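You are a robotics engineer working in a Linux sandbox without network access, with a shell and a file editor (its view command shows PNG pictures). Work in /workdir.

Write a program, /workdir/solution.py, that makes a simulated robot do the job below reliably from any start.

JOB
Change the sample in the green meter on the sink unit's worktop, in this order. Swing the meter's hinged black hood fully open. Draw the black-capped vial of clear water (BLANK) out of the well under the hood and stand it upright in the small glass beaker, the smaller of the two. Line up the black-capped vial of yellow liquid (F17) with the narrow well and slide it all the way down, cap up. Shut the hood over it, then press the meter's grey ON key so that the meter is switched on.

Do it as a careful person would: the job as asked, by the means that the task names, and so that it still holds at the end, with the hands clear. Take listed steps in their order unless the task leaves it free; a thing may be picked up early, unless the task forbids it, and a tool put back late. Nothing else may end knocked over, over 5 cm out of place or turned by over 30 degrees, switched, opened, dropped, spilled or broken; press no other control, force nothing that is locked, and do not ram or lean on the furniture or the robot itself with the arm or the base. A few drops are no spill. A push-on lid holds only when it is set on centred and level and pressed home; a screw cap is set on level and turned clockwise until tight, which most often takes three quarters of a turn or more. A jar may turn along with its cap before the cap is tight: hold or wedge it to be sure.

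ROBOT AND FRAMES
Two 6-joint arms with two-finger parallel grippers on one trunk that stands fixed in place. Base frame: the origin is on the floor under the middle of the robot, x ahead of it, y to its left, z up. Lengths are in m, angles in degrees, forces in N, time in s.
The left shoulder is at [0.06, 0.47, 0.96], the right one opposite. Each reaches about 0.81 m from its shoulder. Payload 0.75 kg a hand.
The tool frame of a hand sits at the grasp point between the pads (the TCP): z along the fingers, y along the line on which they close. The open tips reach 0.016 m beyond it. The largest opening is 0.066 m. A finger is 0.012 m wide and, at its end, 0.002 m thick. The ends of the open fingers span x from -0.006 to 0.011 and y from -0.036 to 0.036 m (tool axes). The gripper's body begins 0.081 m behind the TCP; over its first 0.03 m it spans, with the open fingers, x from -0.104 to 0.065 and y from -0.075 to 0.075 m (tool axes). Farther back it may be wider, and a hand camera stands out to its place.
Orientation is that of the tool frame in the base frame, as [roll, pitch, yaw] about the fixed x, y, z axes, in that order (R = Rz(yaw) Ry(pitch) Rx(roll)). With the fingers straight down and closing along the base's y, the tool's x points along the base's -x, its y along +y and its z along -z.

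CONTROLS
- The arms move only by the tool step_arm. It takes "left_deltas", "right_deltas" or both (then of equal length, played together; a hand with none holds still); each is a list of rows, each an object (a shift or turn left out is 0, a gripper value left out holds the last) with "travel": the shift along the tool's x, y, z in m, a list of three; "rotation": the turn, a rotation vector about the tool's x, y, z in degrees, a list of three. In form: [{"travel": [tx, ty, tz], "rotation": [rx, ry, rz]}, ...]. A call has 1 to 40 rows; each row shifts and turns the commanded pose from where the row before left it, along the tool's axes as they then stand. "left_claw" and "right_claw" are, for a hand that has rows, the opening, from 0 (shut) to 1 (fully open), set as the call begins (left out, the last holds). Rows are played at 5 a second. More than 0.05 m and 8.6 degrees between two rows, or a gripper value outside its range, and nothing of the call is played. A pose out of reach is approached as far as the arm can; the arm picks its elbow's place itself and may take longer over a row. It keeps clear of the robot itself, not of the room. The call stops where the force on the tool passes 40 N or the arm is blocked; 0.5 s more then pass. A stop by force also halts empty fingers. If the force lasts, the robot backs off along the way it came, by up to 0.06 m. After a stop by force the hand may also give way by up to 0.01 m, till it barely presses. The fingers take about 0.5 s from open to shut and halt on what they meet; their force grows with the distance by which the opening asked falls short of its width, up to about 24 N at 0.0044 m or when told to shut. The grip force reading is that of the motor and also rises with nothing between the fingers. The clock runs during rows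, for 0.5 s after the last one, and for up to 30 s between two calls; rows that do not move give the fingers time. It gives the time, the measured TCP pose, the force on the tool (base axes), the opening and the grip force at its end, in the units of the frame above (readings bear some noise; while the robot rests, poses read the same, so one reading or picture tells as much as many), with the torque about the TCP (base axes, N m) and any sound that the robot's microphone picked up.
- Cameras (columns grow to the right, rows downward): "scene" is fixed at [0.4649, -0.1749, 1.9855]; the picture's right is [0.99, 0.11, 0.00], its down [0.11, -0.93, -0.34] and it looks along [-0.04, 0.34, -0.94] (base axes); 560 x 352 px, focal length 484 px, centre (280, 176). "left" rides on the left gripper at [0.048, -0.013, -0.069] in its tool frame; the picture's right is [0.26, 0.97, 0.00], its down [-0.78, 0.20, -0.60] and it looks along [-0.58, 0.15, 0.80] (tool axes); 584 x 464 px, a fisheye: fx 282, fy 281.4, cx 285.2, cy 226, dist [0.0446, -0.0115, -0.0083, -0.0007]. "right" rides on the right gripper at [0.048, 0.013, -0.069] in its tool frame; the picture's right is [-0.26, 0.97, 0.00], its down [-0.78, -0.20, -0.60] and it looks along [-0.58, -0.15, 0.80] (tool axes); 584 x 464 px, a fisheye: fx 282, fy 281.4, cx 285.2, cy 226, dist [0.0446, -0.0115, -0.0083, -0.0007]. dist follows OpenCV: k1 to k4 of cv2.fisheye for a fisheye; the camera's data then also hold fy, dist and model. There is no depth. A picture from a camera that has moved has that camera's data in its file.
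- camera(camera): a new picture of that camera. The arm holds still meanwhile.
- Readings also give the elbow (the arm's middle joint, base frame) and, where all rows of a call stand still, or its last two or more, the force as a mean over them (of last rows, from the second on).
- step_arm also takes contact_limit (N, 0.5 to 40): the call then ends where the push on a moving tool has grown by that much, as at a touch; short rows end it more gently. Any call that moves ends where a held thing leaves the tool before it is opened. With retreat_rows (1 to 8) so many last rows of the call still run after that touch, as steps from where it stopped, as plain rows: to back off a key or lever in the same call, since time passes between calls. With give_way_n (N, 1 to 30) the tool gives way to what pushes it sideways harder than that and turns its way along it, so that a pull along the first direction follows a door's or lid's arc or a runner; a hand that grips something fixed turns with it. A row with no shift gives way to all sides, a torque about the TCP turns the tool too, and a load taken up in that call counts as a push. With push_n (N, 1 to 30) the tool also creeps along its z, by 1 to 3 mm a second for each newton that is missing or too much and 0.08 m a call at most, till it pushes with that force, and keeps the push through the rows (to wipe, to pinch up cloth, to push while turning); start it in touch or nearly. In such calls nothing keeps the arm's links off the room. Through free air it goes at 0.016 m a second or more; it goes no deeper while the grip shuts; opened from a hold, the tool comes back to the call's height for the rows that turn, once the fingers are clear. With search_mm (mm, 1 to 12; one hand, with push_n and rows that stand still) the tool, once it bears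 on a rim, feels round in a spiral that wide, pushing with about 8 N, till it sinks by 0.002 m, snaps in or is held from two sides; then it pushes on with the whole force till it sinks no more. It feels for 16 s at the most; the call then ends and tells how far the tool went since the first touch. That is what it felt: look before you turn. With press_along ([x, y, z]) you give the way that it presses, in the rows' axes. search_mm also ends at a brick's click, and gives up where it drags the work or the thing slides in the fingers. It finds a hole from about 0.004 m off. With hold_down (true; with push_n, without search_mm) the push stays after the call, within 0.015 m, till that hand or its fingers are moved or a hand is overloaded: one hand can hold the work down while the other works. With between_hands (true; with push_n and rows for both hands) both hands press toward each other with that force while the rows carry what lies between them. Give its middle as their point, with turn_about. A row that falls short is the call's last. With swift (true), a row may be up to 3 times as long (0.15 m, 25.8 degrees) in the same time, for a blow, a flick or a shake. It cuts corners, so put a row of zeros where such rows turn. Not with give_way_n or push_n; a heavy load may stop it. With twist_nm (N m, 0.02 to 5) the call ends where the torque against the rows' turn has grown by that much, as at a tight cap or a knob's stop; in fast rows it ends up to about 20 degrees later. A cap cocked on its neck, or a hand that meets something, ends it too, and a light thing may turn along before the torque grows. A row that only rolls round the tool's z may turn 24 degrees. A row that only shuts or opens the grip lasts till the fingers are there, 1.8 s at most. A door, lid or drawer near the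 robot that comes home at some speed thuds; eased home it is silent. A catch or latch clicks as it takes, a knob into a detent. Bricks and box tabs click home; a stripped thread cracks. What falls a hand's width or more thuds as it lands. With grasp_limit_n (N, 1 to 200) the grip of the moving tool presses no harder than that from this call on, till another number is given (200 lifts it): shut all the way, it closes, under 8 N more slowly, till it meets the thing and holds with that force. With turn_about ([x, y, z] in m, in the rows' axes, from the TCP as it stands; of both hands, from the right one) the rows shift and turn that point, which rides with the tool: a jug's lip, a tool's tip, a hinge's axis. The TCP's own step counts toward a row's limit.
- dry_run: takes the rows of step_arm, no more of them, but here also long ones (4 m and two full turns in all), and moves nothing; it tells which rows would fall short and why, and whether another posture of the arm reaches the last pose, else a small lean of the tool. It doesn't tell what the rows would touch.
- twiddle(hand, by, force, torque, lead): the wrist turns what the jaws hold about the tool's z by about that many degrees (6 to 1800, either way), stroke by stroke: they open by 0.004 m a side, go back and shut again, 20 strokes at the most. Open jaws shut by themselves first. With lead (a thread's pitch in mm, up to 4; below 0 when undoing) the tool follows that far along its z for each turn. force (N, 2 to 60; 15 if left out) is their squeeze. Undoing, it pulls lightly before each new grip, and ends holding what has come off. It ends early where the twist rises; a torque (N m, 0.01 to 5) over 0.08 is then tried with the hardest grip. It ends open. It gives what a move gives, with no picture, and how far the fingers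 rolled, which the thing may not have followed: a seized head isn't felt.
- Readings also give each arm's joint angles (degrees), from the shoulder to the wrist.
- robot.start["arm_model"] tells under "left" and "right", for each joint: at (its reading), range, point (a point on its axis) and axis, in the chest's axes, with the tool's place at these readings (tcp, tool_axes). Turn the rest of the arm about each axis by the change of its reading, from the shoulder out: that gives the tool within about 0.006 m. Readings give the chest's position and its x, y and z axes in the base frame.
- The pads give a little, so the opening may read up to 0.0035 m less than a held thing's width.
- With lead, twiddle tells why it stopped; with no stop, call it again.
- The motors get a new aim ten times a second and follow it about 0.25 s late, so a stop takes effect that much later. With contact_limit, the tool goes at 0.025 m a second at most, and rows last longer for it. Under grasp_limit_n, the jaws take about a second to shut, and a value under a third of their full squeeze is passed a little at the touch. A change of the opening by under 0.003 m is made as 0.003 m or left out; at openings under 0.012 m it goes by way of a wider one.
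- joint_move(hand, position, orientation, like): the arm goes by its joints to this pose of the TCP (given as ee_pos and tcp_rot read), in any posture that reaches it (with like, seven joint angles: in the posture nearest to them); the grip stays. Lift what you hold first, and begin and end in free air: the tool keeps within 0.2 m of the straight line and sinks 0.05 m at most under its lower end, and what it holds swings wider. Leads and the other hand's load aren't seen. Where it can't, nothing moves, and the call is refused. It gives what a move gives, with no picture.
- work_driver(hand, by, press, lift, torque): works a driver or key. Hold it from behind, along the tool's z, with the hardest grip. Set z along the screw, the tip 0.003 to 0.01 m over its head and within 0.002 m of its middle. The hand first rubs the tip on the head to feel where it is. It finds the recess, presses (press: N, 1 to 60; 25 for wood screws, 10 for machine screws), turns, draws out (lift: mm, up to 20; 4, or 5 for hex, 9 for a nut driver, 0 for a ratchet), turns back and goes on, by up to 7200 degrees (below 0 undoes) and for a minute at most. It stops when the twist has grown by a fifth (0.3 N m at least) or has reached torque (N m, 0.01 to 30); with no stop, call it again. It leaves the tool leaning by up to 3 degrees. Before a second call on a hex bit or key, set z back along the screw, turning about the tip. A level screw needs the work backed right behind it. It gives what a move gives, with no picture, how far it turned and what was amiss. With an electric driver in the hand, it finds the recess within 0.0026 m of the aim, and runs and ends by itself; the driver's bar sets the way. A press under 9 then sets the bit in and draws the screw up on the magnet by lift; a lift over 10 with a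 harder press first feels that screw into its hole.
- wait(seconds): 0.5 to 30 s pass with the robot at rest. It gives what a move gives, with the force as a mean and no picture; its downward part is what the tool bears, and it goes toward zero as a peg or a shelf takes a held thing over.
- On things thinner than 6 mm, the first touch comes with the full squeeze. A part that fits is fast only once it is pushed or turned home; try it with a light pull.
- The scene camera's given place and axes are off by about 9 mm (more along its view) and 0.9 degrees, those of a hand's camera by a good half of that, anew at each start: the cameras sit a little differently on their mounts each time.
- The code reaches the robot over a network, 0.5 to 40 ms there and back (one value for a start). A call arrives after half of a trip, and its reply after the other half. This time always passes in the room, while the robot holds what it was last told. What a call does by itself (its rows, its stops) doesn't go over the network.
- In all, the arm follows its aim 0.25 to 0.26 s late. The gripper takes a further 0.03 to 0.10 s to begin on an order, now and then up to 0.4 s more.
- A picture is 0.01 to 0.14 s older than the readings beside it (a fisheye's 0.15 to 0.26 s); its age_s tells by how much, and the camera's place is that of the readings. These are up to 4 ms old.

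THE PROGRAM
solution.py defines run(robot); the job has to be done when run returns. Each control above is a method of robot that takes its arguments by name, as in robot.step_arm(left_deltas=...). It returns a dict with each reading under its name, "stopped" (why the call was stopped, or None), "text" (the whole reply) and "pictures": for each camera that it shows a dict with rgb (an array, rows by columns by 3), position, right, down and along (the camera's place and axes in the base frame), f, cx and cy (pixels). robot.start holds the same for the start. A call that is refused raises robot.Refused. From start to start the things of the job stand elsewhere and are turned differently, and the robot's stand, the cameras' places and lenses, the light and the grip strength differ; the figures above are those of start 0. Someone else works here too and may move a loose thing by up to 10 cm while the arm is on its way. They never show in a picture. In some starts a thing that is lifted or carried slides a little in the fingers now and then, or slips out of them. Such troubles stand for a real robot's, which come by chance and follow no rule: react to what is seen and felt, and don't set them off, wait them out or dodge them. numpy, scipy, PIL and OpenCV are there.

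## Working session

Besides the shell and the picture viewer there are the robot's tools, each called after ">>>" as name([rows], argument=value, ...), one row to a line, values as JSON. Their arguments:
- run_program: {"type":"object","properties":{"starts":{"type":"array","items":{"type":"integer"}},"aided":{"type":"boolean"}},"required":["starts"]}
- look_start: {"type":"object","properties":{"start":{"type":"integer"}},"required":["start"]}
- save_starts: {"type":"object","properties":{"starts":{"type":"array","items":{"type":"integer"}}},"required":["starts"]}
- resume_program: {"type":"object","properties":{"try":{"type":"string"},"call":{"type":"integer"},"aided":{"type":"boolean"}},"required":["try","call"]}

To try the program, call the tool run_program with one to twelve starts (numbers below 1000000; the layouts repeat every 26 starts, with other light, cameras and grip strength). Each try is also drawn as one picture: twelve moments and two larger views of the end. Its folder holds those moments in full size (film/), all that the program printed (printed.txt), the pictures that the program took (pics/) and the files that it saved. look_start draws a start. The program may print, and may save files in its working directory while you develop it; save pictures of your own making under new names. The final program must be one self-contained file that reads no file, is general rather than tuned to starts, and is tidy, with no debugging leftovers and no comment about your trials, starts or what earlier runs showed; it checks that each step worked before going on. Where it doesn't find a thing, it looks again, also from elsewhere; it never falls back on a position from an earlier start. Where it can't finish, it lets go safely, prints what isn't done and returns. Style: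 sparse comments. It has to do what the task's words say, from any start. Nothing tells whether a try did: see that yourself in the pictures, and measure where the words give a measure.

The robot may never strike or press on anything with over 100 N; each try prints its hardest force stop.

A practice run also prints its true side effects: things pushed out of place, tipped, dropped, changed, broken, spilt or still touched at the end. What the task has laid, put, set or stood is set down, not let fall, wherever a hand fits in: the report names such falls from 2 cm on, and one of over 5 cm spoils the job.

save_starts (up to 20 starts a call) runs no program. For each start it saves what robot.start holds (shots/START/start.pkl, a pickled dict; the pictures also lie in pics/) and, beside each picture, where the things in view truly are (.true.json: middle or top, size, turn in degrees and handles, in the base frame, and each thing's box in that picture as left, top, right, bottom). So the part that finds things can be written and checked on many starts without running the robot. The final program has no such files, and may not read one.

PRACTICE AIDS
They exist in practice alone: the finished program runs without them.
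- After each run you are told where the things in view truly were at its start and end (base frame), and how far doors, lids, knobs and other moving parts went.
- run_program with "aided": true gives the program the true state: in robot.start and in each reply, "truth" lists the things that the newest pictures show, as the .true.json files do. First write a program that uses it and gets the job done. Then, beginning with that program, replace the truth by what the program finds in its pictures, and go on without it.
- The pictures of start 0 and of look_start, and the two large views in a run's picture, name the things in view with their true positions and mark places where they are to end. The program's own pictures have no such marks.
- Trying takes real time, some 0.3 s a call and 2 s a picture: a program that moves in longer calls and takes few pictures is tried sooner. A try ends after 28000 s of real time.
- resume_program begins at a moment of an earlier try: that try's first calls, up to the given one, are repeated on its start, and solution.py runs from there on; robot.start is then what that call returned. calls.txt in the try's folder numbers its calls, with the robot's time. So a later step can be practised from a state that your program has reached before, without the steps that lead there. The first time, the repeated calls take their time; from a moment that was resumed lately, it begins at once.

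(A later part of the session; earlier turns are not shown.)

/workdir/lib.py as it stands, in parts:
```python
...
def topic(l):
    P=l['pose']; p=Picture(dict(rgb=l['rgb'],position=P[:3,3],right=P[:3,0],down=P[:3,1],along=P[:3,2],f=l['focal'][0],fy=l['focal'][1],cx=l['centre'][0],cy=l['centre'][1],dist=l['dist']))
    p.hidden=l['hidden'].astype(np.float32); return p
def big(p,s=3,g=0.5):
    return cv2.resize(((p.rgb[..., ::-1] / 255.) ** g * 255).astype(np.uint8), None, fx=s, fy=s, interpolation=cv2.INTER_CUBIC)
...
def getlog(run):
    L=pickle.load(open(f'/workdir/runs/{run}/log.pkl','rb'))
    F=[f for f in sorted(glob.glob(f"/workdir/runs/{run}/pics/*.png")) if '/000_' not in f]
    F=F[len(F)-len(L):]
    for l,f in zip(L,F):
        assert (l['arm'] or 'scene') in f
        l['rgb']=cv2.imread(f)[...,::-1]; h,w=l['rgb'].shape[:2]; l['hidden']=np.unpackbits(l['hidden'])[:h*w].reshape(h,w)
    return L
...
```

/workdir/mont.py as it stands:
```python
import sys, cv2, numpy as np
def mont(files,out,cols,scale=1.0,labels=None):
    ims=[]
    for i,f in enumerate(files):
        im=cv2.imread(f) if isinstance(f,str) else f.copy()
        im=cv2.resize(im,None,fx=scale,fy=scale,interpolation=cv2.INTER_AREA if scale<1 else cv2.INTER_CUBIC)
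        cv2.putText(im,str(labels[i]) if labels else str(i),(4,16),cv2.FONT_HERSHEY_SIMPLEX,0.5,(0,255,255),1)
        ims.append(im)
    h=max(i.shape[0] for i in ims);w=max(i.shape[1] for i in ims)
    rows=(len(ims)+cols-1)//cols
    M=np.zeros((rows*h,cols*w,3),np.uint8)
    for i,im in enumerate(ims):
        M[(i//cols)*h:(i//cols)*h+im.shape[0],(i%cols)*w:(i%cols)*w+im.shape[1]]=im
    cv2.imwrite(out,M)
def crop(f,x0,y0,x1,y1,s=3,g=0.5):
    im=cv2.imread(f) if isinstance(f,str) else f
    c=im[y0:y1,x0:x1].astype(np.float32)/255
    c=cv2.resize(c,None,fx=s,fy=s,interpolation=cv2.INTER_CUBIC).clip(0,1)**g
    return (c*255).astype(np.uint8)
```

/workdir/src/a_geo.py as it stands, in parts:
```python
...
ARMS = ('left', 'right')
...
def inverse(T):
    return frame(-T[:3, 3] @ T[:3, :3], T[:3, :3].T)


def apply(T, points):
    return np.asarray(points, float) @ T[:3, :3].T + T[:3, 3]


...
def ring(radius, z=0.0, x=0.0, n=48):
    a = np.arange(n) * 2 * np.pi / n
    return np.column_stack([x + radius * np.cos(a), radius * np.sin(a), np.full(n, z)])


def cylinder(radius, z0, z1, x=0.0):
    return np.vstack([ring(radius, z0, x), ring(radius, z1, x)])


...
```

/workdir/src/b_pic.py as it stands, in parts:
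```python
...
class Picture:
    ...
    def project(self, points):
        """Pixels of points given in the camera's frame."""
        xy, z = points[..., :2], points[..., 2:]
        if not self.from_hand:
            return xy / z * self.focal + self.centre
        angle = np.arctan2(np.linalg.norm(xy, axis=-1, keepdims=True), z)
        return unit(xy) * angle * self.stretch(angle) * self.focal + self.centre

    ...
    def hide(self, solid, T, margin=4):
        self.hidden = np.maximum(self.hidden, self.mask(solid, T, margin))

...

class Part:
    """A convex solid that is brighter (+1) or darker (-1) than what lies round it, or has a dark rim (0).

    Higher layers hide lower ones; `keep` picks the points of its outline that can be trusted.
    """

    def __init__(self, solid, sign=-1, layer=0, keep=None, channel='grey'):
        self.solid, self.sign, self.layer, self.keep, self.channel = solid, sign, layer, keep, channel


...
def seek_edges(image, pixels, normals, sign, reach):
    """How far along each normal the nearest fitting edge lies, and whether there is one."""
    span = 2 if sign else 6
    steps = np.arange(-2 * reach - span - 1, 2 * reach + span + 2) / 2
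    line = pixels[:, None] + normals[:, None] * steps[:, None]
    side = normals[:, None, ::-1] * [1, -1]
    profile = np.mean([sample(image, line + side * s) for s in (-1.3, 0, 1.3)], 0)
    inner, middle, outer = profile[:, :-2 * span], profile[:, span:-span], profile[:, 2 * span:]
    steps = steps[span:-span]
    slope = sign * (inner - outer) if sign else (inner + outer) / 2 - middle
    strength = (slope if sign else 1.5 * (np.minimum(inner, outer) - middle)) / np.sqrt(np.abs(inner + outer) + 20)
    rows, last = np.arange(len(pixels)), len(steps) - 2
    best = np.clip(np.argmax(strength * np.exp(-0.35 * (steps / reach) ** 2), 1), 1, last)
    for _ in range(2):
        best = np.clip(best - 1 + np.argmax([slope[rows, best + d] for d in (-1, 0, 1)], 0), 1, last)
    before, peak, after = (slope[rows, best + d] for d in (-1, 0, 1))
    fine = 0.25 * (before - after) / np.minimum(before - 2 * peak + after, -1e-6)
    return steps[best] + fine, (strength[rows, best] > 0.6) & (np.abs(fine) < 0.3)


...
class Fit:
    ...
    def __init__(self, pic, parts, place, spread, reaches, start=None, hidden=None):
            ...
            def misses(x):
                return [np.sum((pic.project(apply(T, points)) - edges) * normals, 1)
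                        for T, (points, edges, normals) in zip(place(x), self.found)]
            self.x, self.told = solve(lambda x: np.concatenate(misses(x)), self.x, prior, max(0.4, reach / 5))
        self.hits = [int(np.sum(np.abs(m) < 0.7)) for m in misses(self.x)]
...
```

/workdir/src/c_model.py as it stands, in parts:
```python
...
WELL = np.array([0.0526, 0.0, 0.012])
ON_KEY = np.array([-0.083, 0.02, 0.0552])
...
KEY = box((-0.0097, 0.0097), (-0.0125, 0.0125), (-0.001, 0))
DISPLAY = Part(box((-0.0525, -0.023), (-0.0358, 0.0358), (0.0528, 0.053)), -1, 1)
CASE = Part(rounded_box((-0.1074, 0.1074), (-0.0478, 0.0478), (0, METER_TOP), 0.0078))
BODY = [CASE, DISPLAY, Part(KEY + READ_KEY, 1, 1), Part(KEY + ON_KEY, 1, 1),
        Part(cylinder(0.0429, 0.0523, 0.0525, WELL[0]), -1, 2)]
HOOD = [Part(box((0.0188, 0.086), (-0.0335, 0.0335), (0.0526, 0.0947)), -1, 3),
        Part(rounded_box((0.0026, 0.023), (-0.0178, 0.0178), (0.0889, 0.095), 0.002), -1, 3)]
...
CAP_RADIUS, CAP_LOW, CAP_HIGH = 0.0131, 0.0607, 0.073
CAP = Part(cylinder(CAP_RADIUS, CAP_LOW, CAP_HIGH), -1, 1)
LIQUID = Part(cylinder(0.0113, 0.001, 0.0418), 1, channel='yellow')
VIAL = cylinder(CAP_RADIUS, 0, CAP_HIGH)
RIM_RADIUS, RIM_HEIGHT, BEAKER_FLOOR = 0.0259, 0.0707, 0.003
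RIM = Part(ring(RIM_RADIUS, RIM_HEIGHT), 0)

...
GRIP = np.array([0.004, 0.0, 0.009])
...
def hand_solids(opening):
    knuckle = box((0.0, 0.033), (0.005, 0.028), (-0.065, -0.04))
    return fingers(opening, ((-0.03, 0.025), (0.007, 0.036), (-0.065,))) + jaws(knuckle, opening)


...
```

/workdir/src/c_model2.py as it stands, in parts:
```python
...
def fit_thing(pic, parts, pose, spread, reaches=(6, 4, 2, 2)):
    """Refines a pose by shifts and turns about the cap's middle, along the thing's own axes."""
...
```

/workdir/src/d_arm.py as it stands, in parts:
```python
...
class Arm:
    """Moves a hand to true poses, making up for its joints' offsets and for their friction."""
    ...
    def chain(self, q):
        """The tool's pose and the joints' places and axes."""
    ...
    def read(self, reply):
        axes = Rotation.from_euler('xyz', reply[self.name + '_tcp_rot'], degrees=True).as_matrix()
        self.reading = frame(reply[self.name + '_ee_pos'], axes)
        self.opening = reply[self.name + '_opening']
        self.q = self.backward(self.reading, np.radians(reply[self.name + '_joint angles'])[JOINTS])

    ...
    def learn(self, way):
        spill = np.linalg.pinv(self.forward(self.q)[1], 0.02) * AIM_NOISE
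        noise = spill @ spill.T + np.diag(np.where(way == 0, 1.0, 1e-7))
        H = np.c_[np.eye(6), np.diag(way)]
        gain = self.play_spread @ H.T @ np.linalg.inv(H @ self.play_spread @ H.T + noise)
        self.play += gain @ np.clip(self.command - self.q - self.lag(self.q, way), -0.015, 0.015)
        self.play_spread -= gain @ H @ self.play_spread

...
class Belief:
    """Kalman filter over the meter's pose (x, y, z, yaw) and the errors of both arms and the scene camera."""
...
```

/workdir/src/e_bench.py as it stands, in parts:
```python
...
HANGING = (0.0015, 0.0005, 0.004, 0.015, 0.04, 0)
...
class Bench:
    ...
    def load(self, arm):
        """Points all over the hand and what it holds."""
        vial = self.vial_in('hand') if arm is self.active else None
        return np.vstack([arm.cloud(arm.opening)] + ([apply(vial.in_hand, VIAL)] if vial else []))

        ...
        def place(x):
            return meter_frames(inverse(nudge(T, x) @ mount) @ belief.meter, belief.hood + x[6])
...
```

View /workdir/v/a.png

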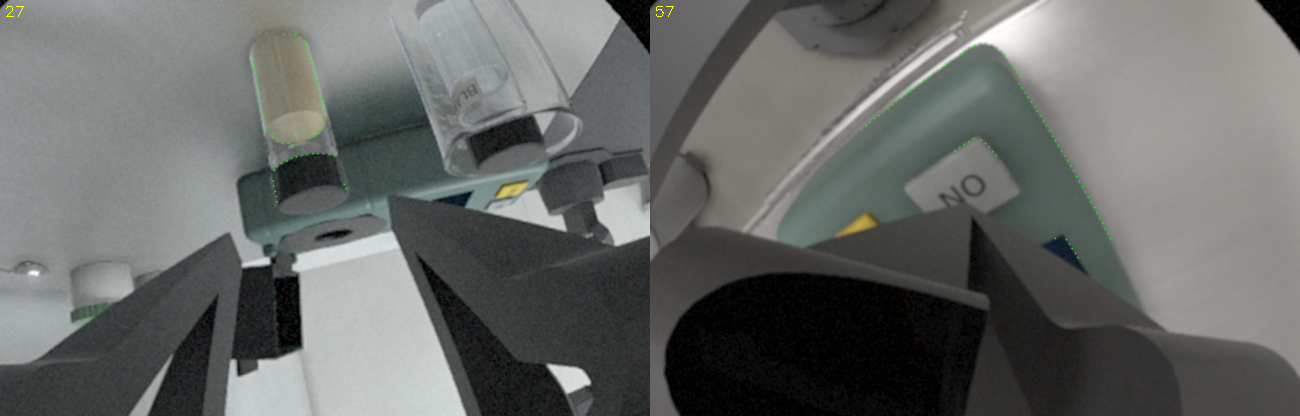

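```bash
cd /workdir && python - <<'E'
def sub(f,a,b,n=1):
    s=open(f).read(); assert a in s,(f,a); open(f,'w').write(s.replace(a,b) if n==0 else s.replace(a,b,n))
sub('src/b_pic.py','''    """A convex solid that is brighter (+1) or darker (-1) than what lies round it, or has a dark rim (0).
''','''    """A convex solid that is BRIGHT, DARK or EITHER against what lies round it, or has a dark LINE round it.
''')
sub('src/b_pic.py','''class Part:''','''BRIGHT, DARK, EITHER, LINE = 1, -1, 2, 0


class Part:''')
sub('src/b_pic.py',"sign=-1, layer=0","sign=DARK, layer=0")
sub('src/b_pic.py','''    slope = sign * (inner - outer) if sign else (inner + outer) / 2 - middle
    strength = (slope if sign else 1.5 * (np.minimum(inner, outer) - middle)) / np.sqrt(np.abs(inner + outer) + 20)
''','''    if sign == LINE:
        slope, strength = (inner + outer) / 2 - middle, 1.5 * (np.minimum(inner, outer) - middle)
    else:
        slope = strength = np.abs(inner - outer) if sign == EITHER else sign * (inner - outer)
    strength = strength / np.sqrt(np.abs(inner + outer) + 20)
''')
sub('src/b_pic.py',"span = 2 if sign else 6","span = 6 if sign == LINE else 2")
sub('src/c_model.py',"(0.0528, 0.053)), -1, 1)","(0.0528, 0.053)), DARK, 1)")
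sub('src/c_model.py',"READ_KEY, 1, 1), Part(KEY + ON_KEY, 1, 1)","READ_KEY, BRIGHT, 1), Part(KEY + ON_KEY, BRIGHT, 1)")
sub('src/c_model.py',"WELL[0]), -1, 2)","WELL[0]), DARK, 2)")
sub('src/c_model.py',"), -1, 3)","), DARK, 3)",0)
sub('src/c_model.py',"CAP_HIGH), -1, 1)","CAP_HIGH), DARK, 1)")
sub('src/c_model.py',"RIM_HEIGHT), 0)","RIM_HEIGHT), LINE)")
E
cat > t16.py <<'E'
from lib import *
CAPE=Part(CAP.solid,EITHER,1)
FOOT=Part(cylinder(0.0125,0.0005,0.05),BRIGHT,0,keep=lambda p:p[:,2]<0.03)
def desc(ih): 
    g=apply(inverse(ih),GRIP)*1000; return '%5.1f %4.1f %5.1f %4.1f'%(*g,np.degrees(np.arctan2(-ih[0,2],-ih[2,2])))
for run in sys.argv[1:]:
    L=getlog(run); prev=None
    for i,l in enumerate(L):
        if not l['arm']: continue
        if not l['held'] or 'F17' not in l['held']: prev=None; continue
        p=topic(l); p.pose=l['tool']@l['mount']; p.hidden[:]=0; p.hidden[:4]=1
        for s in hand_solids(l['opening']): p.hide(s,l['tool'])
        if prev is None: prev=[l['in_hand']]*2; print(run,'prior',desc(prev[0]))
        s='%2d z%4.0f'%(i,((l['tool']@prev[0])[2,3]-0.911)*1000)
        for k,parts in enumerate(([CAPE],[CAPE,FOOT])):
            pose,fit=fit_thing(p,parts,l['tool']@prev[k],HANGING,(9,5,3,2))
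            prev[k]=inverse(l['tool'])@pose
            s+=' | %s %s/%s foot %s'%(desc(prev[k]),fit.hits,fit.sought,np.round((pose[:3,3]-apply(l['meter'],WELL))[:2]*1000,1))
        print(s)
E
python t16.py 017_start138 017_start110 017_start127
```

```text
017_start138 prior   2.6 -0.1  70.1 40.2
27 z  83 |   2.2 -0.0  69.3 39.6 [43]/[43] foot [ -20.2 -149.4] |   1.7 -0.1  69.5 38.9 [40, 25]/[42, 41] foot [ -19.4 -150.6]
29 z  65 |   2.7 -0.0  69.0 39.2 [40]/[43] foot [2.3 1.9] |   2.8  0.0  68.9 39.1 [37, 34]/[43, 42] foot [1.7 1. ]
30 z  58 |   2.7 -0.0  69.0 39.3 [42]/[43] foot [2.1 0.8] |   2.9  0.0  68.9 39.1 [39, 34]/[43, 42] foot [ 1.6 -0. ]
31 z  53 |   2.7 -0.0  69.0 39.3 [41]/[43] foot [2.  0.1] |   2.9  0.0  68.9 39.2 [37, 34]/[43, 42] foot [ 1.4 -0.8]
32 z  49 |   2.8 -0.0  69.0 40.4 [42]/[43] foot [ 2.3 -0.3] |   3.2  0.1  68.8 40.6 [39, 37]/[43, 43] foot [ 1.3 -1. ]
33 z  49 |   2.6 -0.1  69.1 44.5 [39]/[41] foot [ 2.7 -0.9] |   3.2  0.1  68.9 44.9 [37, 37]/[41, 45] foot [ 1.4 -1. ]
35 z  64 |   2.9 -0.0  69.1 44.8 [39]/[41] foot [3.4 0.6] |   3.2  0.1  68.9 44.9 [37, 38]/[41, 45] foot [2.6 0.2]
36 z  55 |   2.9 -0.0  69.0 44.8 [39]/[41] foot [ 3.1 -0.2] |   3.2  0.1  68.9 44.9 [38, 34]/[41, 45] foot [ 2.5 -0.6]
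37 z  54 |   3.0 -0.0  69.0 44.9 [40]/[41] foot [2.4 0.2] |   3.3  0.1  68.9 45.0 [38, 36]/[41, 45] foot [ 1.8 -0.2]
38 z  45 |   3.0 -0.0  69.0 45.0 [40]/[41] foot [ 1.8 -0.4] |   3.2  0.1  69.0 45.0 [39, 39]/[41, 45] foot [ 1.3 -0.9]
39 z  13 |   2.8  0.0  69.1 45.1 [39]/[41] foot [0.7 0.1] |   2.8  0.1  69.1 45.0 [38, 1]/[40, 45] foot [ 0.6 -0.4]
40 z  13 |   2.7  0.0  69.2 46.0 [38]/[40] foot [ 1.9 -0.7] |   2.5  0.1  69.2 45.9 [38, 1]/[40, 45] foot [ 2.  -1.1]
017_start110 prior   0.8 -0.0  68.0 44.9
42 z  84 |   0.8 -0.1  68.1 44.3 [30]/[33] foot [ -19.9 -149.9] |  -0.2 -0.1  68.4 43.4 [32, 25]/[35, 43] foot [ -18.4 -148.5]
44 z  81 |   0.5 -0.0  68.2 44.3 [32]/[34] foot [-107.7 -100.8] |  -0.2  0.0  68.4 43.7 [31, 27]/[35, 43] foot [-106.8  -99.5]
45 z   8 |   2.7 -0.1  66.2 39.5 [26]/[34] foot [-107.3  -98.4] |   2.3 -0.1  67.0 42.4 [21, 27]/[34, 43] foot [-109.  -100.7]
46 z   5 |   2.9 -0.0  66.3 40.5 [24]/[35] foot [-107.4  -99.6] |   4.0 -0.1  66.0 41.4 [23, 37]/[35, 42] foot [-108.8 -101.2]
47 z   3 |   4.1 -0.1  65.4 39.3 [24]/[35] foot [-106.7  -99.4] |   5.5 -0.1  65.0 40.5 [23, 38]/[36, 43] foot [-108.5 -101.6]
017_start110 prior   1.9  0.1  69.4 45.6
54 z  85 |   3.6  0.1  66.8 42.3 [25]/[46] foot [-107.7 -101.9] |   2.8  0.2  67.1 41.7 [26, 28]/[47, 37] foot [-106.  -102.3]
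56 z  66 |   0.6  0.1  66.8 45.0 [34]/[43] foot [-0.3  1.5] |   0.4  0.1  66.9 44.7 [34, 29]/[43, 37] foot [0.2 1.4]
57 z  58 |  -0.3 -0.1  67.2 44.5 [42]/[43] foot [-0.   1.1] |   0.4  0.1  66.9 44.8 [33, 29]/[42, 37] foot [-1.4  0.9]
58 z  55 |  -0.8 -0.2  67.4 44.2 [41]/[43] foot [0.6 1.8] |   0.4  0.1  66.9 44.9 [32, 28]/[42, 36] foot [-1.9  1.8]
59 z  44 |  -0.8 -0.2  67.4 44.1 [41]/[43] foot [1.5 0.6] |   0.3  0.1  66.9 44.9 [33, 28]/[42, 36] foot [-1.1  0.5]
60 z  17 |  -1.3 -0.2  67.6 43.8 [39]/[42] foot [2.  0.7] |   0.1  0.1  67.0 44.9 [35, 4]/[42, 37] foot [-1.   1.1]
61 z  12 |  -1.6 -0.2  67.8 43.6 [39]/[42] foot [3.5 0. ] |  -0.9  0.0  67.4 44.1 [37, 1]/[42, 39] foot [ 1.8 -0.2]
017_start127 prior   2.6  0.3  68.3 35.3
42 z  82 |   2.4 -0.1  67.8 35.0 [46]/[46] foot [ -19.1 -153.3] |   2.0 -0.1  68.0 34.3 [45, 19]/[45, 39] foot [ -18.1 -154.1]
44 z  64 |   3.2 -0.1  67.3 35.8 [41]/[46] foot [ 0.2 -0.2] |   3.0 -0.1  67.3 34.8 [34, 20]/[46, 40] foot [ 0.8 -1.4]
45 z  56 |   3.2 -0.1  67.3 35.7 [41]/[46] foot [0.3 1.5] |   3.1 -0.1  67.2 34.8 [32, 18]/[46, 40] foot [ 0.4 -0.2]
46 z  56 |   3.1 -0.1  67.3 35.6 [43]/[47] foot [0.8 1.5] |   3.2 -0.1  67.1 34.8 [32, 18]/[46, 40] foot [ 0.4 -0.3]
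47 z  46 |   3.1 -0.1  67.3 35.6 [42]/[47] foot [0.5 2.4] |   3.2 -0.1  67.1 34.8 [32, 22]/[46, 40] foot [-0.   0.4]
48 z  17 |   3.0 -0.2  67.3 34.9 [40]/[47] foot [2.  2.1] |   3.6  0.0  66.9 35.3 [30, 7]/[46, 40] foot [-0.6  0.7]
49 z  12 |   2.8 -0.2  67.5 35.0 [35]/[47] foot [2.6 1.4] |   2.5 -0.1  67.8 35.5 [29, 2]/[46, 40] foot [ 0.4 -0.6]
```

```bash
cd /workdir && python -c "
from lib import *
ims=[]; idx=[('017_start110',i) for i in (42,45,54,56,58)]+[('017_start127',46),('017_start119',44),('017_start132',46)]
for r,i in idx:
    l=getlog(r)[i]; p=topic(l); im=big(p,3,0.6)
    ims.append(im[0:780,560:1200])
mont(ims,'v/a.png',4,0.52,[i for r,i in idx])"
```

```text
(no output)
```

View /workdir/v/a.png

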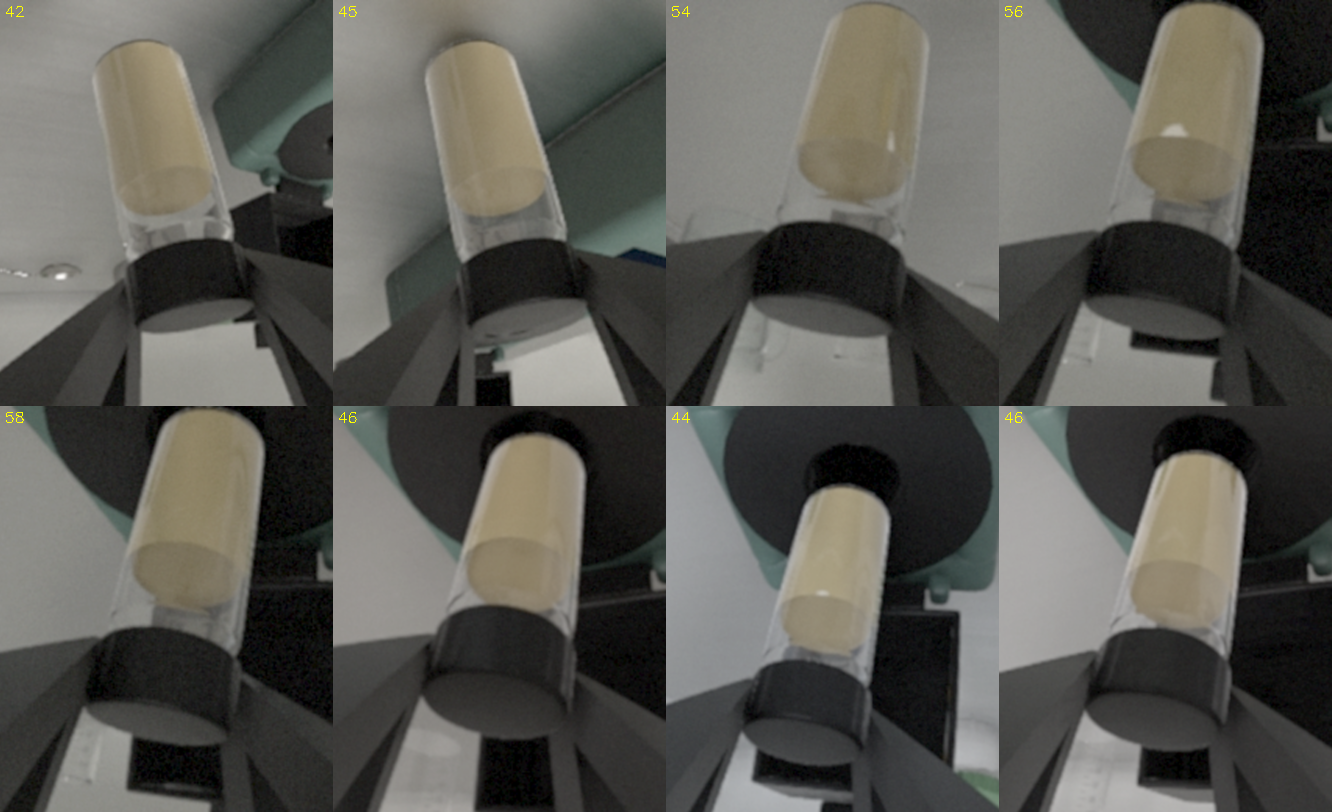

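```bash
cd /workdir && cat > t16.py <<'E'
from lib import *
CAPE=Part(CAP.solid,EITHER,1)
TOP=Part(ring(CAP_RADIUS,CAP_HIGH),BRIGHT,2,keep=lambda p:p[:,0]<-0.004)
FOOT=Part(cylinder(0.0125,0.0005,0.06),BRIGHT,0)
def desc(ih): 
    g=apply(inverse(ih),GRIP)*1000; return '%5.1f %4.1f %5.1f %4.1f'%(*g,np.degrees(np.arctan2(-ih[0,2],-ih[2,2])))
for run in sys.argv[1:]:
    L=getlog(run); prev=None
    for i,l in enumerate(L):
        if not l['arm']: continue
        if not l['held']: prev=None; continue
        p=topic(l); p.pose=l['tool']@l['mount']; p.hidden[:]=0; p.hidden[:4]=1
        for s in hand_solids(l['opening']): p.hide(s,l['tool'])
        if prev is None: prev=l['in_hand']; print(run,l['held'],'prior',desc(prev))
        s='%2d z%4.0f'%(i,((l['tool']@prev)[2,3]-0.911)*1000)
        for k,parts in enumerate(([CAP,TOP],[CAP,TOP,FOOT])):
            pose,fit=fit_thing(p,parts,l['tool']@prev,(0.0012, 0.0005, 0.003, 0.012, 0.03, 0),(7,4,2,2))
            s+=' | %s %s/%s'%(desc(inverse(l['tool'])@pose),fit.hits,fit.sought)
        print(s)
E
python t16.py 017_start138 017_start110 017_start135 | cut -c1-150
```

```text
017_start138 the BLANK vial prior   0.8 -0.1  68.3 39.9
13 z  85 |   1.0 -0.1  66.8 40.0 [19, 0]/[21, 17] |   2.6  0.4  65.6 38.5 [19, 0, 63]/[21, 17, 76]
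15 z  84 |   2.7  0.0  66.1 41.5 [20, 0]/[21, 17] |   1.2  0.2  66.4 38.2 [20, 1, 34]/[20, 16, 74]
16 z  75 |   3.2  0.1  65.9 41.9 [17, 10]/[21, 17] |   1.1  0.2  66.5 38.3 [20, 1, 36]/[20, 16, 74]
17 z  73 |   3.2  0.1  65.9 41.9 [17, 10]/[21, 17] |   1.1  0.2  66.5 38.3 [20, 1, 37]/[20, 16, 74]
18 z  62 |   3.2  0.1  65.9 41.9 [15, 10]/[21, 17] |   1.3  0.2  66.3 38.2 [20, 1, 37]/[20, 16, 74]
19 z  10 |   2.9  0.1  66.0 41.6 [18, 4]/[21, 17] |   1.2  0.2  66.7 40.1 [20, 0, 21]/[20, 17, 76]
20 z   3 |   3.2  0.1  65.9 41.9 [15, 10]/[20, 17] |   1.2  0.2  66.7 39.8 [20, 0, 20]/[20, 17, 76]
017_start138 the F17 vial prior   2.6 -0.1  70.1 40.2
27 z  83 |   4.5  0.1  68.3 42.2 [16, 12]/[25, 16] |   2.7  0.1  68.8 38.4 [25, 0, 35]/[25, 16, 73]
29 z  64 |   4.9  0.0  68.2 42.4 [16, 10]/[25, 16] |   3.7  0.4  68.2 38.7 [21, 0, 64]/[25, 16, 74]
30 z  57 |   4.8  0.0  68.3 42.4 [18, 6]/[25, 16] |   3.8  0.4  68.2 38.6 [21, 0, 64]/[25, 16, 74]
31 z  52 |   4.7  0.0  68.3 42.4 [17, 6]/[25, 16] |   3.7  0.4  68.2 38.7 [21, 0, 63]/[25, 16, 74]
32 z  48 |   2.4 -0.1  69.1 40.2 [21, 1]/[25, 16] |   3.7  0.3  68.4 40.2 [20, 0, 66]/[25, 16, 75]
33 z  48 |   2.7  0.2  68.5 41.6 [20, 2]/[24, 15] |   4.6  0.5  67.9 43.4 [20, 0, 60]/[25, 16, 80]
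35 z  63 |   2.6  0.2  68.6 41.5 [19, 1]/[24, 15] |   4.5  0.5  67.9 43.4 [20, 0, 59]/[25, 16, 80]
36 z  54 |   2.1  0.2  68.7 41.0 [20, 0]/[24, 15] |   4.6  0.5  67.8 43.2 [20, 0, 66]/[25, 16, 80]
37 z  53 |   2.4  0.2  68.6 41.3 [19, 0]/[24, 15] |   4.6  0.5  67.9 43.2 [20, 0, 66]/[25, 16, 80]
38 z  44 |   2.3  0.2  68.7 41.2 [19, 0]/[24, 15] |   4.2  0.4  68.3 44.3 [20, 0, 69]/[24, 15, 81]
39 z  12 |   2.1  0.2  68.7 40.9 [19, 0]/[24, 15] |   4.3  0.4  67.9 43.0 [21, 0, 36]/[25, 16, 80]
40 z  12 |   2.2  0.2  68.5 41.2 [19, 0]/[24, 15] |   4.5  0.4  67.9 43.7 [22, 1, 35]/[25, 16, 81]
017_start110 the BLANK vial prior   0.3  0.3  69.5 45.3
12 z  85 |   2.5  0.2  67.5 46.4 [18, 18]/[25, 18] |   1.3  0.2  67.9 44.8 [22, 0, 49]/[25, 18, 70]
14 z  85 |   2.4  0.4  67.6 46.3 [16, 18]/[25, 18] |   0.9  0.2  68.2 45.1 [23, 0, 26]/[25, 17, 70]
15 z   4 |   2.4  0.4  67.5 46.2 [16, 18]/[25, 18] |   0.5  0.1  68.4 45.2 [24, 0, 30]/[26, 18, 69]
16 z  -0 |  -0.3  0.0  68.8 44.2 [25, 6]/[25, 18] |   0.4  0.1  68.5 45.3 [24, 0, 30]/[25, 18, 70]
17 z  -1 |   2.2  0.5  67.6 46.1 [19, 14]/[25, 18] |   0.4  0.1  68.5 45.4 [25, 0, 30]/[26, 18, 70]
017_start110 the BLANK vial prior   1.1  0.1  70.2 35.4
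28 z  85 |   1.2  0.1  69.6 35.7 [21, 0]/[22, 14] |   1.9  0.1  69.0 35.0 [20, 0, 26]/[22, 14, 65]
30 z  85 |   1.7  0.1  69.2 36.4 [22, 4]/[22, 14] |   1.6 -0.2  68.9 33.3 [18, 0, 24]/[22, 14, 62]
31 z  73 |   1.9  0.1  69.2 36.5 [22, 4]/[22, 14] |   1.6 -0.2  68.9 33.1 [18, 0, 24]/[22, 14, 62]
32 z  70 |   1.7  0.1  69.3 36.3 [21, 4]/[22, 14] |   1.7 -0.1  68.8 33.3 [19, 0, 21]/[22, 14, 62]
33 z  59 |   1.8  0.1  69.2 36.5 [21, 3]/[22, 14] |   1.6 -0.1  69.0 33.6 [19, 0, 21]/[22, 14, 62]
34 z   4 |   2.0  0.1  69.1 36.7 [22, 5]/[22, 14] |   2.4  0.0  69.0 37.3 [22, 5, 15]/[23, 14, 67]
35 z   0 |   2.0  0.1  69.1 36.7 [22, 6]/[22, 14] |   2.2  0.0  69.0 37.1 [23, 6, 12]/[23, 14, 66]
017_start110 the F17 vial prior   0.8 -0.0  68.0 44.9
42 z  84 |   2.8 -0.2  67.4 46.4 [14, 15]/[19, 15] |   2.4 -0.2  67.0 44.6 [2, 15, 45]/[18, 15, 75]
44 z  81 |   2.8 -0.1  67.4 46.2 [16, 15]/[18, 15] |   3.0 -0.1  66.4 42.6 [0, 14, 56]/[18, 15, 74]
45 z   8 |   2.8 -0.1  67.5 46.2 [18, 13]/[18, 15] |   3.4 -0.2  66.4 42.3 [18, 0, 59]/[19, 15, 75]
46 z   3 |   2.8 -0.0  67.5 46.3 [16, 14]/[19, 15] |   3.1 -0.2  66.3 42.6 [0, 13, 60]/[18, 15, 75]
47 z   1 |   2.8 -0.1  67.4 46.1 [17, 14]/[18, 15] |   3.2 -0.1  66.6 42.6 [18, 0, 60]/[19, 15, 75]
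017_start110 the F17 vial prior   1.9  0.1  69.4 45.6
54 z  85 |   2.0 -0.0  68.8 45.7 [1, 0]/[27, 18] |   0.6  0.1  69.2 44.3 [2, 0, 37]/[28, 17, 67]
56 z  64 |   1.9  0.3  69.9 45.7 [4, 0]/[29, 18] |   0.4  0.2  70.6 44.9 [5, 0, 50]/[29, 18, 66]
57 z  55 |   1.7  0.4  70.0 45.7 [6, 0]/[29, 18] |   0.5  0.2  70.6 45.0 [4, 0, 50]/[29, 18, 65]
58 z  53 |   1.8  0.3  70.0 45.8 [5, 0]/[29, 18] |   0.5  0.2  70.6 45.0 [3, 0, 50]/[29, 18, 65]
59 z  42 |   2.0 -0.0  69.3 45.6 [4, 0]/[29, 18] |   0.4  0.1  70.0 45.2 [3, 0, 52]/[28, 18, 67]
60 z  15 |   1.8  0.3  69.9 45.5 [4, 0]/[29, 18] |   0.7  0.2  70.4 45.0 [4, 0, 35]/[29, 18, 66]
61 z  10 |   1.8  0.3  69.9 45.5 [4, 0]/[29, 18] |   0.7  0.2  70.5 45.2 [5, 0, 29]/[29, 18, 65]
017_start135 the BLANK vial prior   1.1 -0.2  70.5 45.2
13 z  83 |   2.8 -0.2  67.8 45.6 [21, 18]/[24, 18] |   2.1  0.1  67.6 43.2 [22, 0, 60]/[25, 19, 84]
15 z  84 |   2.8 -0.1  67.8 45.5 [21, 18]/[24, 18] |   1.0  0.0  68.3 44.2 [25, 0, 48]/[25, 19, 82]
16 z  74 |   2.9 -0.1  67.8 45.5 [21, 18]/[24, 18] |   1.0  0.0  68.4 44.2 [25, 0, 44]/[25, 19, 82]
17 z  70 |   2.8 -0.1  67.8 45.5 [22, 17]/[24, 18] |   1.1  0.0  68.3 44.1 [25, 0, 47]/[25, 18, 84]
18 z  61 |   2.8 -0.1  67.8 45.5 [21, 18]/[24, 18] |   1.1  0.0  68.3 44.2 [25, 0, 51]/[25, 19, 82]
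19 z  10 |   2.9 -0.1  67.8 45.5 [21, 18]/[24, 18] |   0.1 -0.0  68.9 44.9 [24, 4, 34]/[24, 19, 82]
20 z   4 |   2.9 -0.1  67.8 45.6 [21, 18]/[24, 18] |   0.7  0.0  68.6 44.6 [25, 0, 38]/[25, 19, 82]
017_start135 the F17 vial prior   1.0  0.1  67.5 30.0
33 z  83 |   0.9  0.1  67.6 29.6 [22, 6]/[22, 16] |   3.2 -0.3  65.2 28.1 [22, 3, 51]/[22, 16, 61]
35 z  83 |   0.8  0.1  67.7 29.6 [21, 2]/[22, 16] |   2.5 -0.1  66.1 29.1 [21, 0, 48]/[22, 16, 61]
36 z   4 |   0.9  0.1  67.7 29.9 [22, 1]/[22, 16] |   2.8 -0.1  65.7 28.7 [21, 0, 53]/[22, 15, 61]
37 z   5 |   1.0  0.1  67.6 30.0 [22, 0]/[22, 16] |   2.8 -0.1  65.8 28.8 [22, 0, 55]/[22, 15, 61]
38 z   1 |   0.9  0.1  67.7 29.9 [22, 0]/[22, 16] |   2.7 -0.1  65.9 29.0 [21, 0, 51]/[22, 15, 61]
017_start135 the F17 vial prior   2.1 -0.0  70.1 40.6
45 z  84 |   4.2 -0.1  68.9 42.0 [16, 18]/[29, 18] |   3.2  0.0  69.0 38.4 [27, 6, 58]/[29, 18, 81]
47 z  62 |   4.4 -0.3  68.9 42.3 [19, 18]/[29, 18] |   3.3 -0.0  69.1 39.3 [25, 0, 62]/[29, 18, 81]
48 z  56 |   4.3 -0.2  69.0 42.2 [18, 18]/[29, 18] |   3.3 -0.0  69.0 39.2 [25, 0, 63]/[29, 18, 82]
49 z  54 |   4.4 -0.3  69.0 42.2 [18, 18]/[29, 18] |   3.3 -0.0  69.1 39.4 [25, 0, 63]/[29, 18, 81]
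50 z  46 |   4.4 -0.3  68.9 42.2 [19, 18]/[29, 18] |   3.2 -0.1  69.1 39.5 [25, 0, 64]/[29, 18, 82]
51 z  19 |   4.3 -0.3  69.0 42.3 [18, 18]/[29, 18] |   2.8 -0.1  69.5 40.3 [24, 0, 36]/[29, 18, 83]
52 z  12 |   4.3 -0.3  69.0 42.2 [17, 18]/[29, 18] |   2.7 -0.1  69.3 41.6 [4, 18, 30]/[29, 18, 79]
```

```bash
cd /workdir && python - <<'E'
def sub(f,a,b,n=1):
    s=open(f).read(); assert a in s,(f,a); open(f,'w').write(s.replace(a,b) if n==0 else s.replace(a,b,n))
sub('src/b_pic.py','BRIGHT, DARK or EITHER against','BRIGHT or DARK against')
sub('src/b_pic.py','BRIGHT, DARK, EITHER, LINE = 1, -1, 2, 0','BRIGHT, DARK, LINE = 1, -1, 0')
sub('src/b_pic.py',"np.abs(inner - outer) if sign == EITHER else sign * (inner - outer)","sign * (inner - outer)")
sub('src/b_pic.py',"""can be trusted.
""","""can be trusted.
    The outline of a `fuzzy` one tells its place but not its size.
""")
sub('src/b_pic.py',"""channel='grey'):
        self.solid, self.sign, self.layer, self.keep, self.channel = solid, sign, layer, keep, channel
""","""channel='grey', fuzzy=False):
        self.solid, self.sign, self.layer, self.keep = solid, sign, layer, keep
        self.channel, self.fuzzy = channel, fuzzy
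""")
sub('src/b_pic.py',"""                return [np.sum((pic.project(apply(T, points)) - edges) * normals, 1)
                        for T, (points, edges, normals) in zip(place(x), self.found)]
""","""                gaps = [np.sum((pic.project(apply(T, points)) - edges) * normals, 1)
                        for T, (points, edges, normals) in zip(place(x), self.found)]
                return [g - g.mean() if part.fuzzy and len(g) else g for g, part in zip(gaps, parts)]
""")
sub('src/c_model.py',"LIQUID = Part(cylinder(0.0113, 0.001, 0.0418), 1, channel='yellow')","LIQUID = Part(cylinder(0.012, 0.0005, 0.0418), BRIGHT, 0, lambda p: p[:, 2] < 0.038, 'yellow', fuzzy=True)")
E
cat > t16.py <<'E'
from lib import *
def desc(ih): 
    g=apply(inverse(ih),GRIP)*1000; return '%5.1f %4.1f %5.1f %4.1f'%(*g,np.degrees(np.arctan2(-ih[0,2],-ih[2,2])))
for run in sys.argv[1:]:
    L=getlog(run); prev=None
    for i,l in enumerate(L):
        if not l['arm']: continue
        if not l['held'] or 'F17' not in l['held']: prev=None; continue
        p=topic(l); p.pose=l['tool']@l['mount']; p.hidden[:]=0; p.hidden[:4]=1
        for s in hand_solids(l['opening']): p.hide(s,l['tool'])
        if prev is None: prev=l['in_hand']; print(run,l['held'],'prior',desc(prev))
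        s='%2d z%4.0f'%(i,((l['tool']@prev)[2,3]-0.911)*1000)
        for k,parts in enumerate(([CAP],[CAP,LIQUID])):
            pose,fit=fit_thing(p,parts,l['tool']@prev,(0.001, 0.0005, 0.004, 0.015, 0.04, 0),(9,5,3,2))
            s+=' | %s %s/%s %s'%(desc(inverse(l['tool'])@pose),fit.hits,fit.sought,np.round((pose[:3,3]-apply(l['meter'],WELL))[:2]*1000,1))
        print(s)
E
python t16.py 017_start138 017_start110 017_start135 017_start127 017_start119| cut -c1-150
```

```text
017_start138 the F17 vial prior   2.6 -0.1  70.1 40.2
27 z  83 |   2.3 -0.0  69.2 39.6 [43]/[43] [ -20.2 -149.4] |   2.1 -0.0  69.3 39.5 [41, 48]/[42, 49] [ -20.7 -150.3]
29 z  64 |   2.6 -0.0  69.1 39.6 [24]/[43] [2.3 2.5] |   2.0 -0.0  69.4 39.3 [24, 34]/[42, 49] [2.4 0.9]
30 z  57 |   2.6 -0.0  69.0 39.5 [24]/[43] [2.2 1.4] |   2.1 -0.0  69.3 39.4 [24, 41]/[42, 49] [ 2.  -0.2]
31 z  52 |   2.6 -0.1  69.1 39.6 [25]/[43] [2.1 0.7] |   2.0 -0.0  69.4 39.5 [24, 42]/[42, 49] [ 1.9 -0.9]
32 z  48 |   2.4 -0.1  69.2 40.3 [24]/[43] [3.2 0. ] |   2.2  0.0  69.4 40.7 [24, 40]/[42, 50] [ 2.1 -1.2]
33 z  48 |   1.8 -0.0  69.3 43.3 [24]/[41] [ 5.  -1.6] |   2.5  0.0  69.3 44.9 [24, 45]/[41, 53] [ 2.1 -1.2]
35 z  63 |   1.9  0.0  69.2 42.8 [22]/[41] [ 6.4 -0.8] |   2.4 -0.0  69.3 44.7 [23, 40]/[41, 53] [ 3.7 -0.1]
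36 z  54 |   2.4  0.2  68.6 41.2 [21]/[41] [ 7.5 -2.6] |   2.4  0.0  69.3 44.7 [23, 42]/[41, 53] [ 3.5 -0.9]
37 z  53 |   2.4  0.2  68.6 41.0 [21]/[41] [ 6.9 -2.4] |   2.4  0.0  69.3 44.7 [23, 41]/[41, 53] [ 2.9 -0.5]
38 z  44 |   2.4  0.2  68.6 41.0 [21]/[41] [ 6.5 -3.1] |   2.3  0.0  69.3 44.5 [23, 43]/[41, 53] [ 2.7 -1.3]
39 z  12 |   2.3  0.0  68.9 42.4 [21]/[41] [ 4.4 -1.2] |   2.3  0.1  68.9 42.3 [21, 9]/[41, 51] [ 4.4 -1.3]
40 z  12 |   2.5  0.3  68.3 40.9 [19]/[41] [ 7.5 -3.7] |   2.5  0.0  68.7 42.8 [21, 11]/[41, 52] [ 5.8 -2. ]
017_start110 the F17 vial prior   0.8 -0.0  68.0 44.9
42 z  84 |   0.8 -0.0  68.1 44.3 [29]/[33] [ -19.9 -150. ] |   0.7  0.0  68.1 44.4 [29, 41]/[34, 50] [ -19.7 -150.4]
44 z  81 |   0.7  0.0  68.1 44.5 [31]/[34] [-107.9 -101.1] |   0.3 -0.0  68.3 44.1 [31, 29]/[35, 50] [-107.5 -100.2]
45 z   8 |   1.7 -0.1  67.2 41.6 [20]/[34] [-108.2  -99.4] |   1.5  0.0  67.6 43.7 [18, 43]/[34, 50] [-109.6 -101.2]
46 z   3 |   0.5  0.0  68.3 45.0 [20]/[34] [-109.3 -101.8] |   0.5  0.1  68.2 44.2 [19, 39]/[34, 50] [-108.7 -100.9]
47 z   1 |   0.6  0.0  68.2 44.8 [21]/[34] [-108.7 -101.5] |   0.4  0.1  68.3 44.3 [22, 37]/[34, 50] [-108.1 -100.9]
017_start110 the F17 vial prior   1.9  0.1  69.4 45.6
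54 z  85 |   3.0  0.2  67.0 41.9 [25]/[47] [-106.6 -102.5] |   2.5  0.1  67.2 41.5 [24, 35]/[46, 47] [-105.6 -102.6]
56 z  64 |   1.5  0.4  70.3 47.0 [7]/[49] [-3.3  3. ] |   1.7  0.2  70.2 46.3 [4, 10]/[48, 39] [-2.9  2.4]
57 z  55 |   1.6  0.4  70.3 46.7 [6]/[49] [-4.6  2.3] |   1.8  0.4  70.0 45.9 [5, 6]/[48, 39] [-4.2  1.8]
58 z  53 |   1.6  0.3  70.3 46.9 [5]/[48] [-5.2  3.4] |   1.8  0.4  70.0 45.9 [6, 6]/[49, 39] [-4.6  2.6]
59 z  42 |   2.0 -0.0  69.3 45.6 [4]/[49] [-3.5  1.5] |   2.0 -0.1  69.3 45.5 [4, 8]/[48, 41] [-3.3  1.5]
60 z  15 |   1.6  0.2  70.2 46.3 [4]/[47] [-3.9  2.6] |   1.6  0.2  70.1 46.2 [4, 0]/[48, 41] [-3.8  2.5]
61 z  10 |   1.5  0.2  70.3 46.7 [5]/[48] [-3.1  2.6] |   1.6  0.2  70.1 46.2 [6, 0]/[49, 39] [-2.8  2.2]
017_start135 the F17 vial prior   1.0  0.1  67.5 30.0
33 z  83 |   1.1  0.1  67.5 30.0 [39]/[40] [ -22.6 -148.2] |   1.1  0.1  67.4 30.0 [39, 29]/[40, 44] [ -22.8 -147.8]
35 z  83 |   1.1  0.1  67.5 29.8 [26]/[40] [-60.3 -86.7] |   0.8  0.0  67.8 29.7 [26, 27]/[40, 44] [-60.5 -85.9]
36 z   4 |   0.8  0.1  67.8 29.9 [28]/[40] [-59.6 -86.9] |   1.1  0.0  67.5 29.9 [28, 25]/[40, 44] [-60.6 -86.6]
37 z   5 |   0.9  0.1  67.7 29.9 [29]/[40] [-60.1 -87.7] |   1.1  0.0  67.5 30.0 [27, 26]/[40, 44] [-60.8 -87.5]
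38 z   1 |   0.9  0.1  67.7 29.8 [40]/[40] [-59.5 -85.9] |   1.0  0.1  67.6 30.0 [40, 29]/[40, 44] [-60.1 -85.9]
017_start135 the F17 vial prior   2.1 -0.0  70.1 40.6
45 z  84 |   1.8 -0.0  70.1 40.0 [49]/[49] [-58.3 -85.4] |   1.9 -0.0  70.0 40.1 [50, 52]/[50, 54] [-58.4 -85.3]
47 z  62 |   1.8 -0.0  70.0 40.1 [40]/[49] [ 2.8 -0.7] |   1.7 -0.0  70.1 39.9 [40, 41]/[50, 54] [ 2.9 -1.2]
48 z  56 |   1.9 -0.0  70.0 40.1 [40]/[49] [0.9 0.4] |   1.7 -0.0  70.1 39.9 [40, 40]/[50, 54] [ 1.  -0.1]
49 z  54 |   1.9 -0.0  70.0 40.0 [40]/[49] [-0.1 -0.4] |   1.7 -0.0  70.1 39.9 [40, 40]/[50, 54] [ 0.  -0.9]
50 z  46 |   1.7  0.0  70.1 40.0 [40]/[50] [ 1.  -0.5] |   1.5 -0.0  70.2 39.7 [40, 33]/[49, 54] [ 1.3 -0.9]
51 z  19 |   1.6  0.0  70.2 39.9 [38]/[50] [ 1.  -0.3] |   1.7  0.0  70.1 39.9 [38, 14]/[50, 54] [ 0.9 -0.1]
52 z  12 |   1.4  0.0  70.2 39.7 [41]/[50] [-0.4 -1.6] |   1.8  0.0  70.1 40.0 [38, 7]/[49, 54] [-0.5 -0.7]
017_start127 the F17 vial prior   2.6  0.3  68.3 35.3
42 z  82 |   2.4 -0.1  67.8 35.1 [46]/[46] [ -19.1 -153.2] |   2.4 -0.1  67.8 35.1 [46, 34]/[46, 47] [ -18.9 -153. ]
44 z  64 |   2.1 -0.0  68.0 34.7 [34]/[46] [ 0.9 -2.9] |   2.5 -0.1  67.8 35.1 [34, 26]/[45, 47] [ 0.9 -1.7]
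45 z  55 |   2.1 -0.0  68.1 34.8 [33]/[46] [ 0.4 -1.7] |   2.3 -0.1  67.9 35.0 [33, 29]/[46, 47] [ 0.5 -0.9]
46 z  55 |   2.0 -0.0  68.1 34.6 [34]/[46] [ 0.7 -2.1] |   2.3 -0.1  67.9 35.0 [33, 26]/[46, 47] [ 0.6 -0.9]
47 z  45 |   2.0 -0.0  68.1 34.6 [33]/[46] [ 0.3 -1.4] |   2.2 -0.1  68.0 34.7 [32, 24]/[46, 46] [ 0.6 -0.6]
48 z  16 |   2.1 -0.0  68.1 34.9 [29]/[46] [ 0.2 -1.3] |   2.3 -0.1  67.9 35.0 [29, 7]/[46, 47] [ 0.6 -0.3]
49 z  11 |   2.0 -0.0  68.1 35.1 [29]/[46] [ 0.6 -1.9] |   2.4 -0.1  67.8 35.4 [29, 6]/[46, 47] [ 0.8 -0.6]
017_start119 the F17 vial prior   1.3 -0.0  69.3 35.2
42 z  82 |   0.4  0.0  69.3 34.8 [38]/[38] [ -19.4 -151.1] |   0.2 -0.1  69.4 34.6 [37, 39]/[37, 46] [ -18.7 -151.1]
44 z  67 |   0.8  0.0  69.1 35.7 [20]/[37] [-0.6 -0.5] |   0.9  0.0  68.8 34.0 [19, 16]/[38, 46] [ 1.2 -1.1]
45 z  57 |   0.7 -0.0  69.1 35.6 [21]/[38] [-1.7 -0.8] |   0.9 -0.0  68.8 34.2 [19, 24]/[38, 46] [-0.1 -0.9]
46 z  56 |   0.8 -0.0  69.1 35.5 [21]/[38] [-0.6  0.1] |   0.8 -0.0  68.9 34.2 [20, 26]/[38, 46] [ 0.9 -0. ]
47 z  46 |   0.7  0.0  69.1 35.7 [20]/[37] [-0.9 -0.2] |   0.8 -0.0  68.9 34.0 [20, 25]/[38, 46] [ 1.  -0.5]
48 z  17 |   1.1  0.1  68.8 34.7 [17]/[37] [-0.7  0.9] |   1.1 -0.1  68.8 35.0 [19, 5]/[38, 47] [-0.6  2.1]
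49 z  12 |   0.7  0.1  69.2 35.7 [19]/[38] [-0.7  1.2] |   0.7  0.1  69.2 35.8 [19, 2]/[38, 47] [-0.8  1.2]
```

```bash
cd /workdir && cat > t17.py <<'E'
from lib import *
st=pickle.load(open(sorted(glob.glob('shots/*/start.pkl'))[0],'rb'))
class R: start=st
arms={n:Arm(R,n,Belief()) for n in ARMS}
rows=[];gid=0
for d in sorted(glob.glob('runs/01[67]*')):
    L=pickle.load(open(d+'/learn.pkl','rb'))
    for arm in ARMS:
        A=[l for l in L if l[0]==arm][:55]
        if len(A)<12: continue
        for l in A:
            T,pl,ways=arms[arm].chain(l[1]); pts=[pl[2],pl[4],T[:3,3]]
            lev=np.array([[np.cross(ways[j],p-pl[j])[2] for p in pts] for j in range(6)])
            rows.append((gid,np.degrees(l[2]-l[1]),l[3],lev,np.degrees(l[5])))
        gid+=1
g=np.array([r[0] for r in rows]); e=np.array([r[1] for r in rows]); w=np.array([r[2] for r in rows]); lev=np.array([r[3] for r in rows]); lag=np.array([r[4] for r in rows])
G=np.eye(gid)[g]
for j in range(6):
    ok=w[:,j]!=0
    print('joint',j,'n',ok.sum(),'now %.3f'%np.sqrt(np.mean((e-lag)[ok,j]**2)))
    for name,cols in (('none',[]),('tool',[2]),('wrist',[1]),('wrist+tool',[1,2]),('all',[0,1,2])):
        if j not in (1,2,4) and cols or j!=1 and 0 in cols or j==4 and 1 in cols: continue
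        F=lev[:,j][:,cols]
        X=np.c_[np.ones(len(g)),F,w[:,j],F*w[:,[j]]][ok]
        c=np.linalg.lstsq(X,e[ok,j],rcond=None)[0]; r=e[ok,j]-X@c
        X2=np.c_[G,G*w[:,[j]]][ok]; c2=np.linalg.lstsq(X2,r,rcond=None)[0]
        print('  ',name,c,'r %.3f'%r.std(),'per-arm r %.3f'%(r-X2@c2).std(),'sd off %.2f slack %.2f'%(c2[:gid].std(),c2[gid:].std()))
E
python t17.py
```

```text
joint 0 n 497 now 0.141
   none [-0.03  0.14] r 0.137 per-arm r 0.127 sd off 0.04 slack 0.03
joint 1 n 573 now 0.296
   none [-1.25  0.99] r 0.382 per-arm r 0.350 sd off 0.15 slack 0.08
   tool [ 0.38  3.13 -0.06 -2.06] r 0.208 per-arm r 0.184 sd off 0.08 slack 0.06
   wrist [ 0.14  3.34  0.33 -1.69] r 0.202 per-arm r 0.179 sd off 0.07 slack 0.06
   wrist+tool [ 0.28  2.59  0.87  0.19 -0.53 -1.2 ] r 0.200 per-arm r 0.177 sd off 0.07 slack 0.06
   all [ 0.31 -0.13  2.68  0.88  0.58 -1.36  0.79 -1.19] r 0.200 per-arm r 0.177 sd off 0.07 slack 0.06
joint 2 n 578 now 0.333
   none [-0.44  0.42] r 0.323 per-arm r 0.296 sd off 0.10 slack 0.09
   tool [-0.03  1.04  0.41 -0.03] r 0.321 per-arm r 0.297 sd off 0.10 slack 0.09
   wrist [1.21 5.59 1.78 4.58] r 0.322 per-arm r 0.295 sd off 0.10 slack 0.09
   wrist+tool [ 1.19  4.24  0.94  1.78  4.78 -0.14] r 0.321 per-arm r 0.296 sd off 0.10 slack 0.09
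joint 3 n 514 now 0.248
   none [-0.02  0.14] r 0.249 per-arm r 0.229 sd off 0.08 slack 0.07
joint 4 n 577 now 0.275
   none [-0.1   0.22] r 0.276 per-arm r 0.257 sd off 0.09 slack 0.05
   tool [-0.02  0.9   0.24  0.25] r 0.274 per-arm r 0.256 sd off 0.10 slack 0.05
joint 5 n 527 now 0.261
   none [0.   0.12] r 0.251 per-arm r 0.239 sd off 0.06 slack 0.06
```

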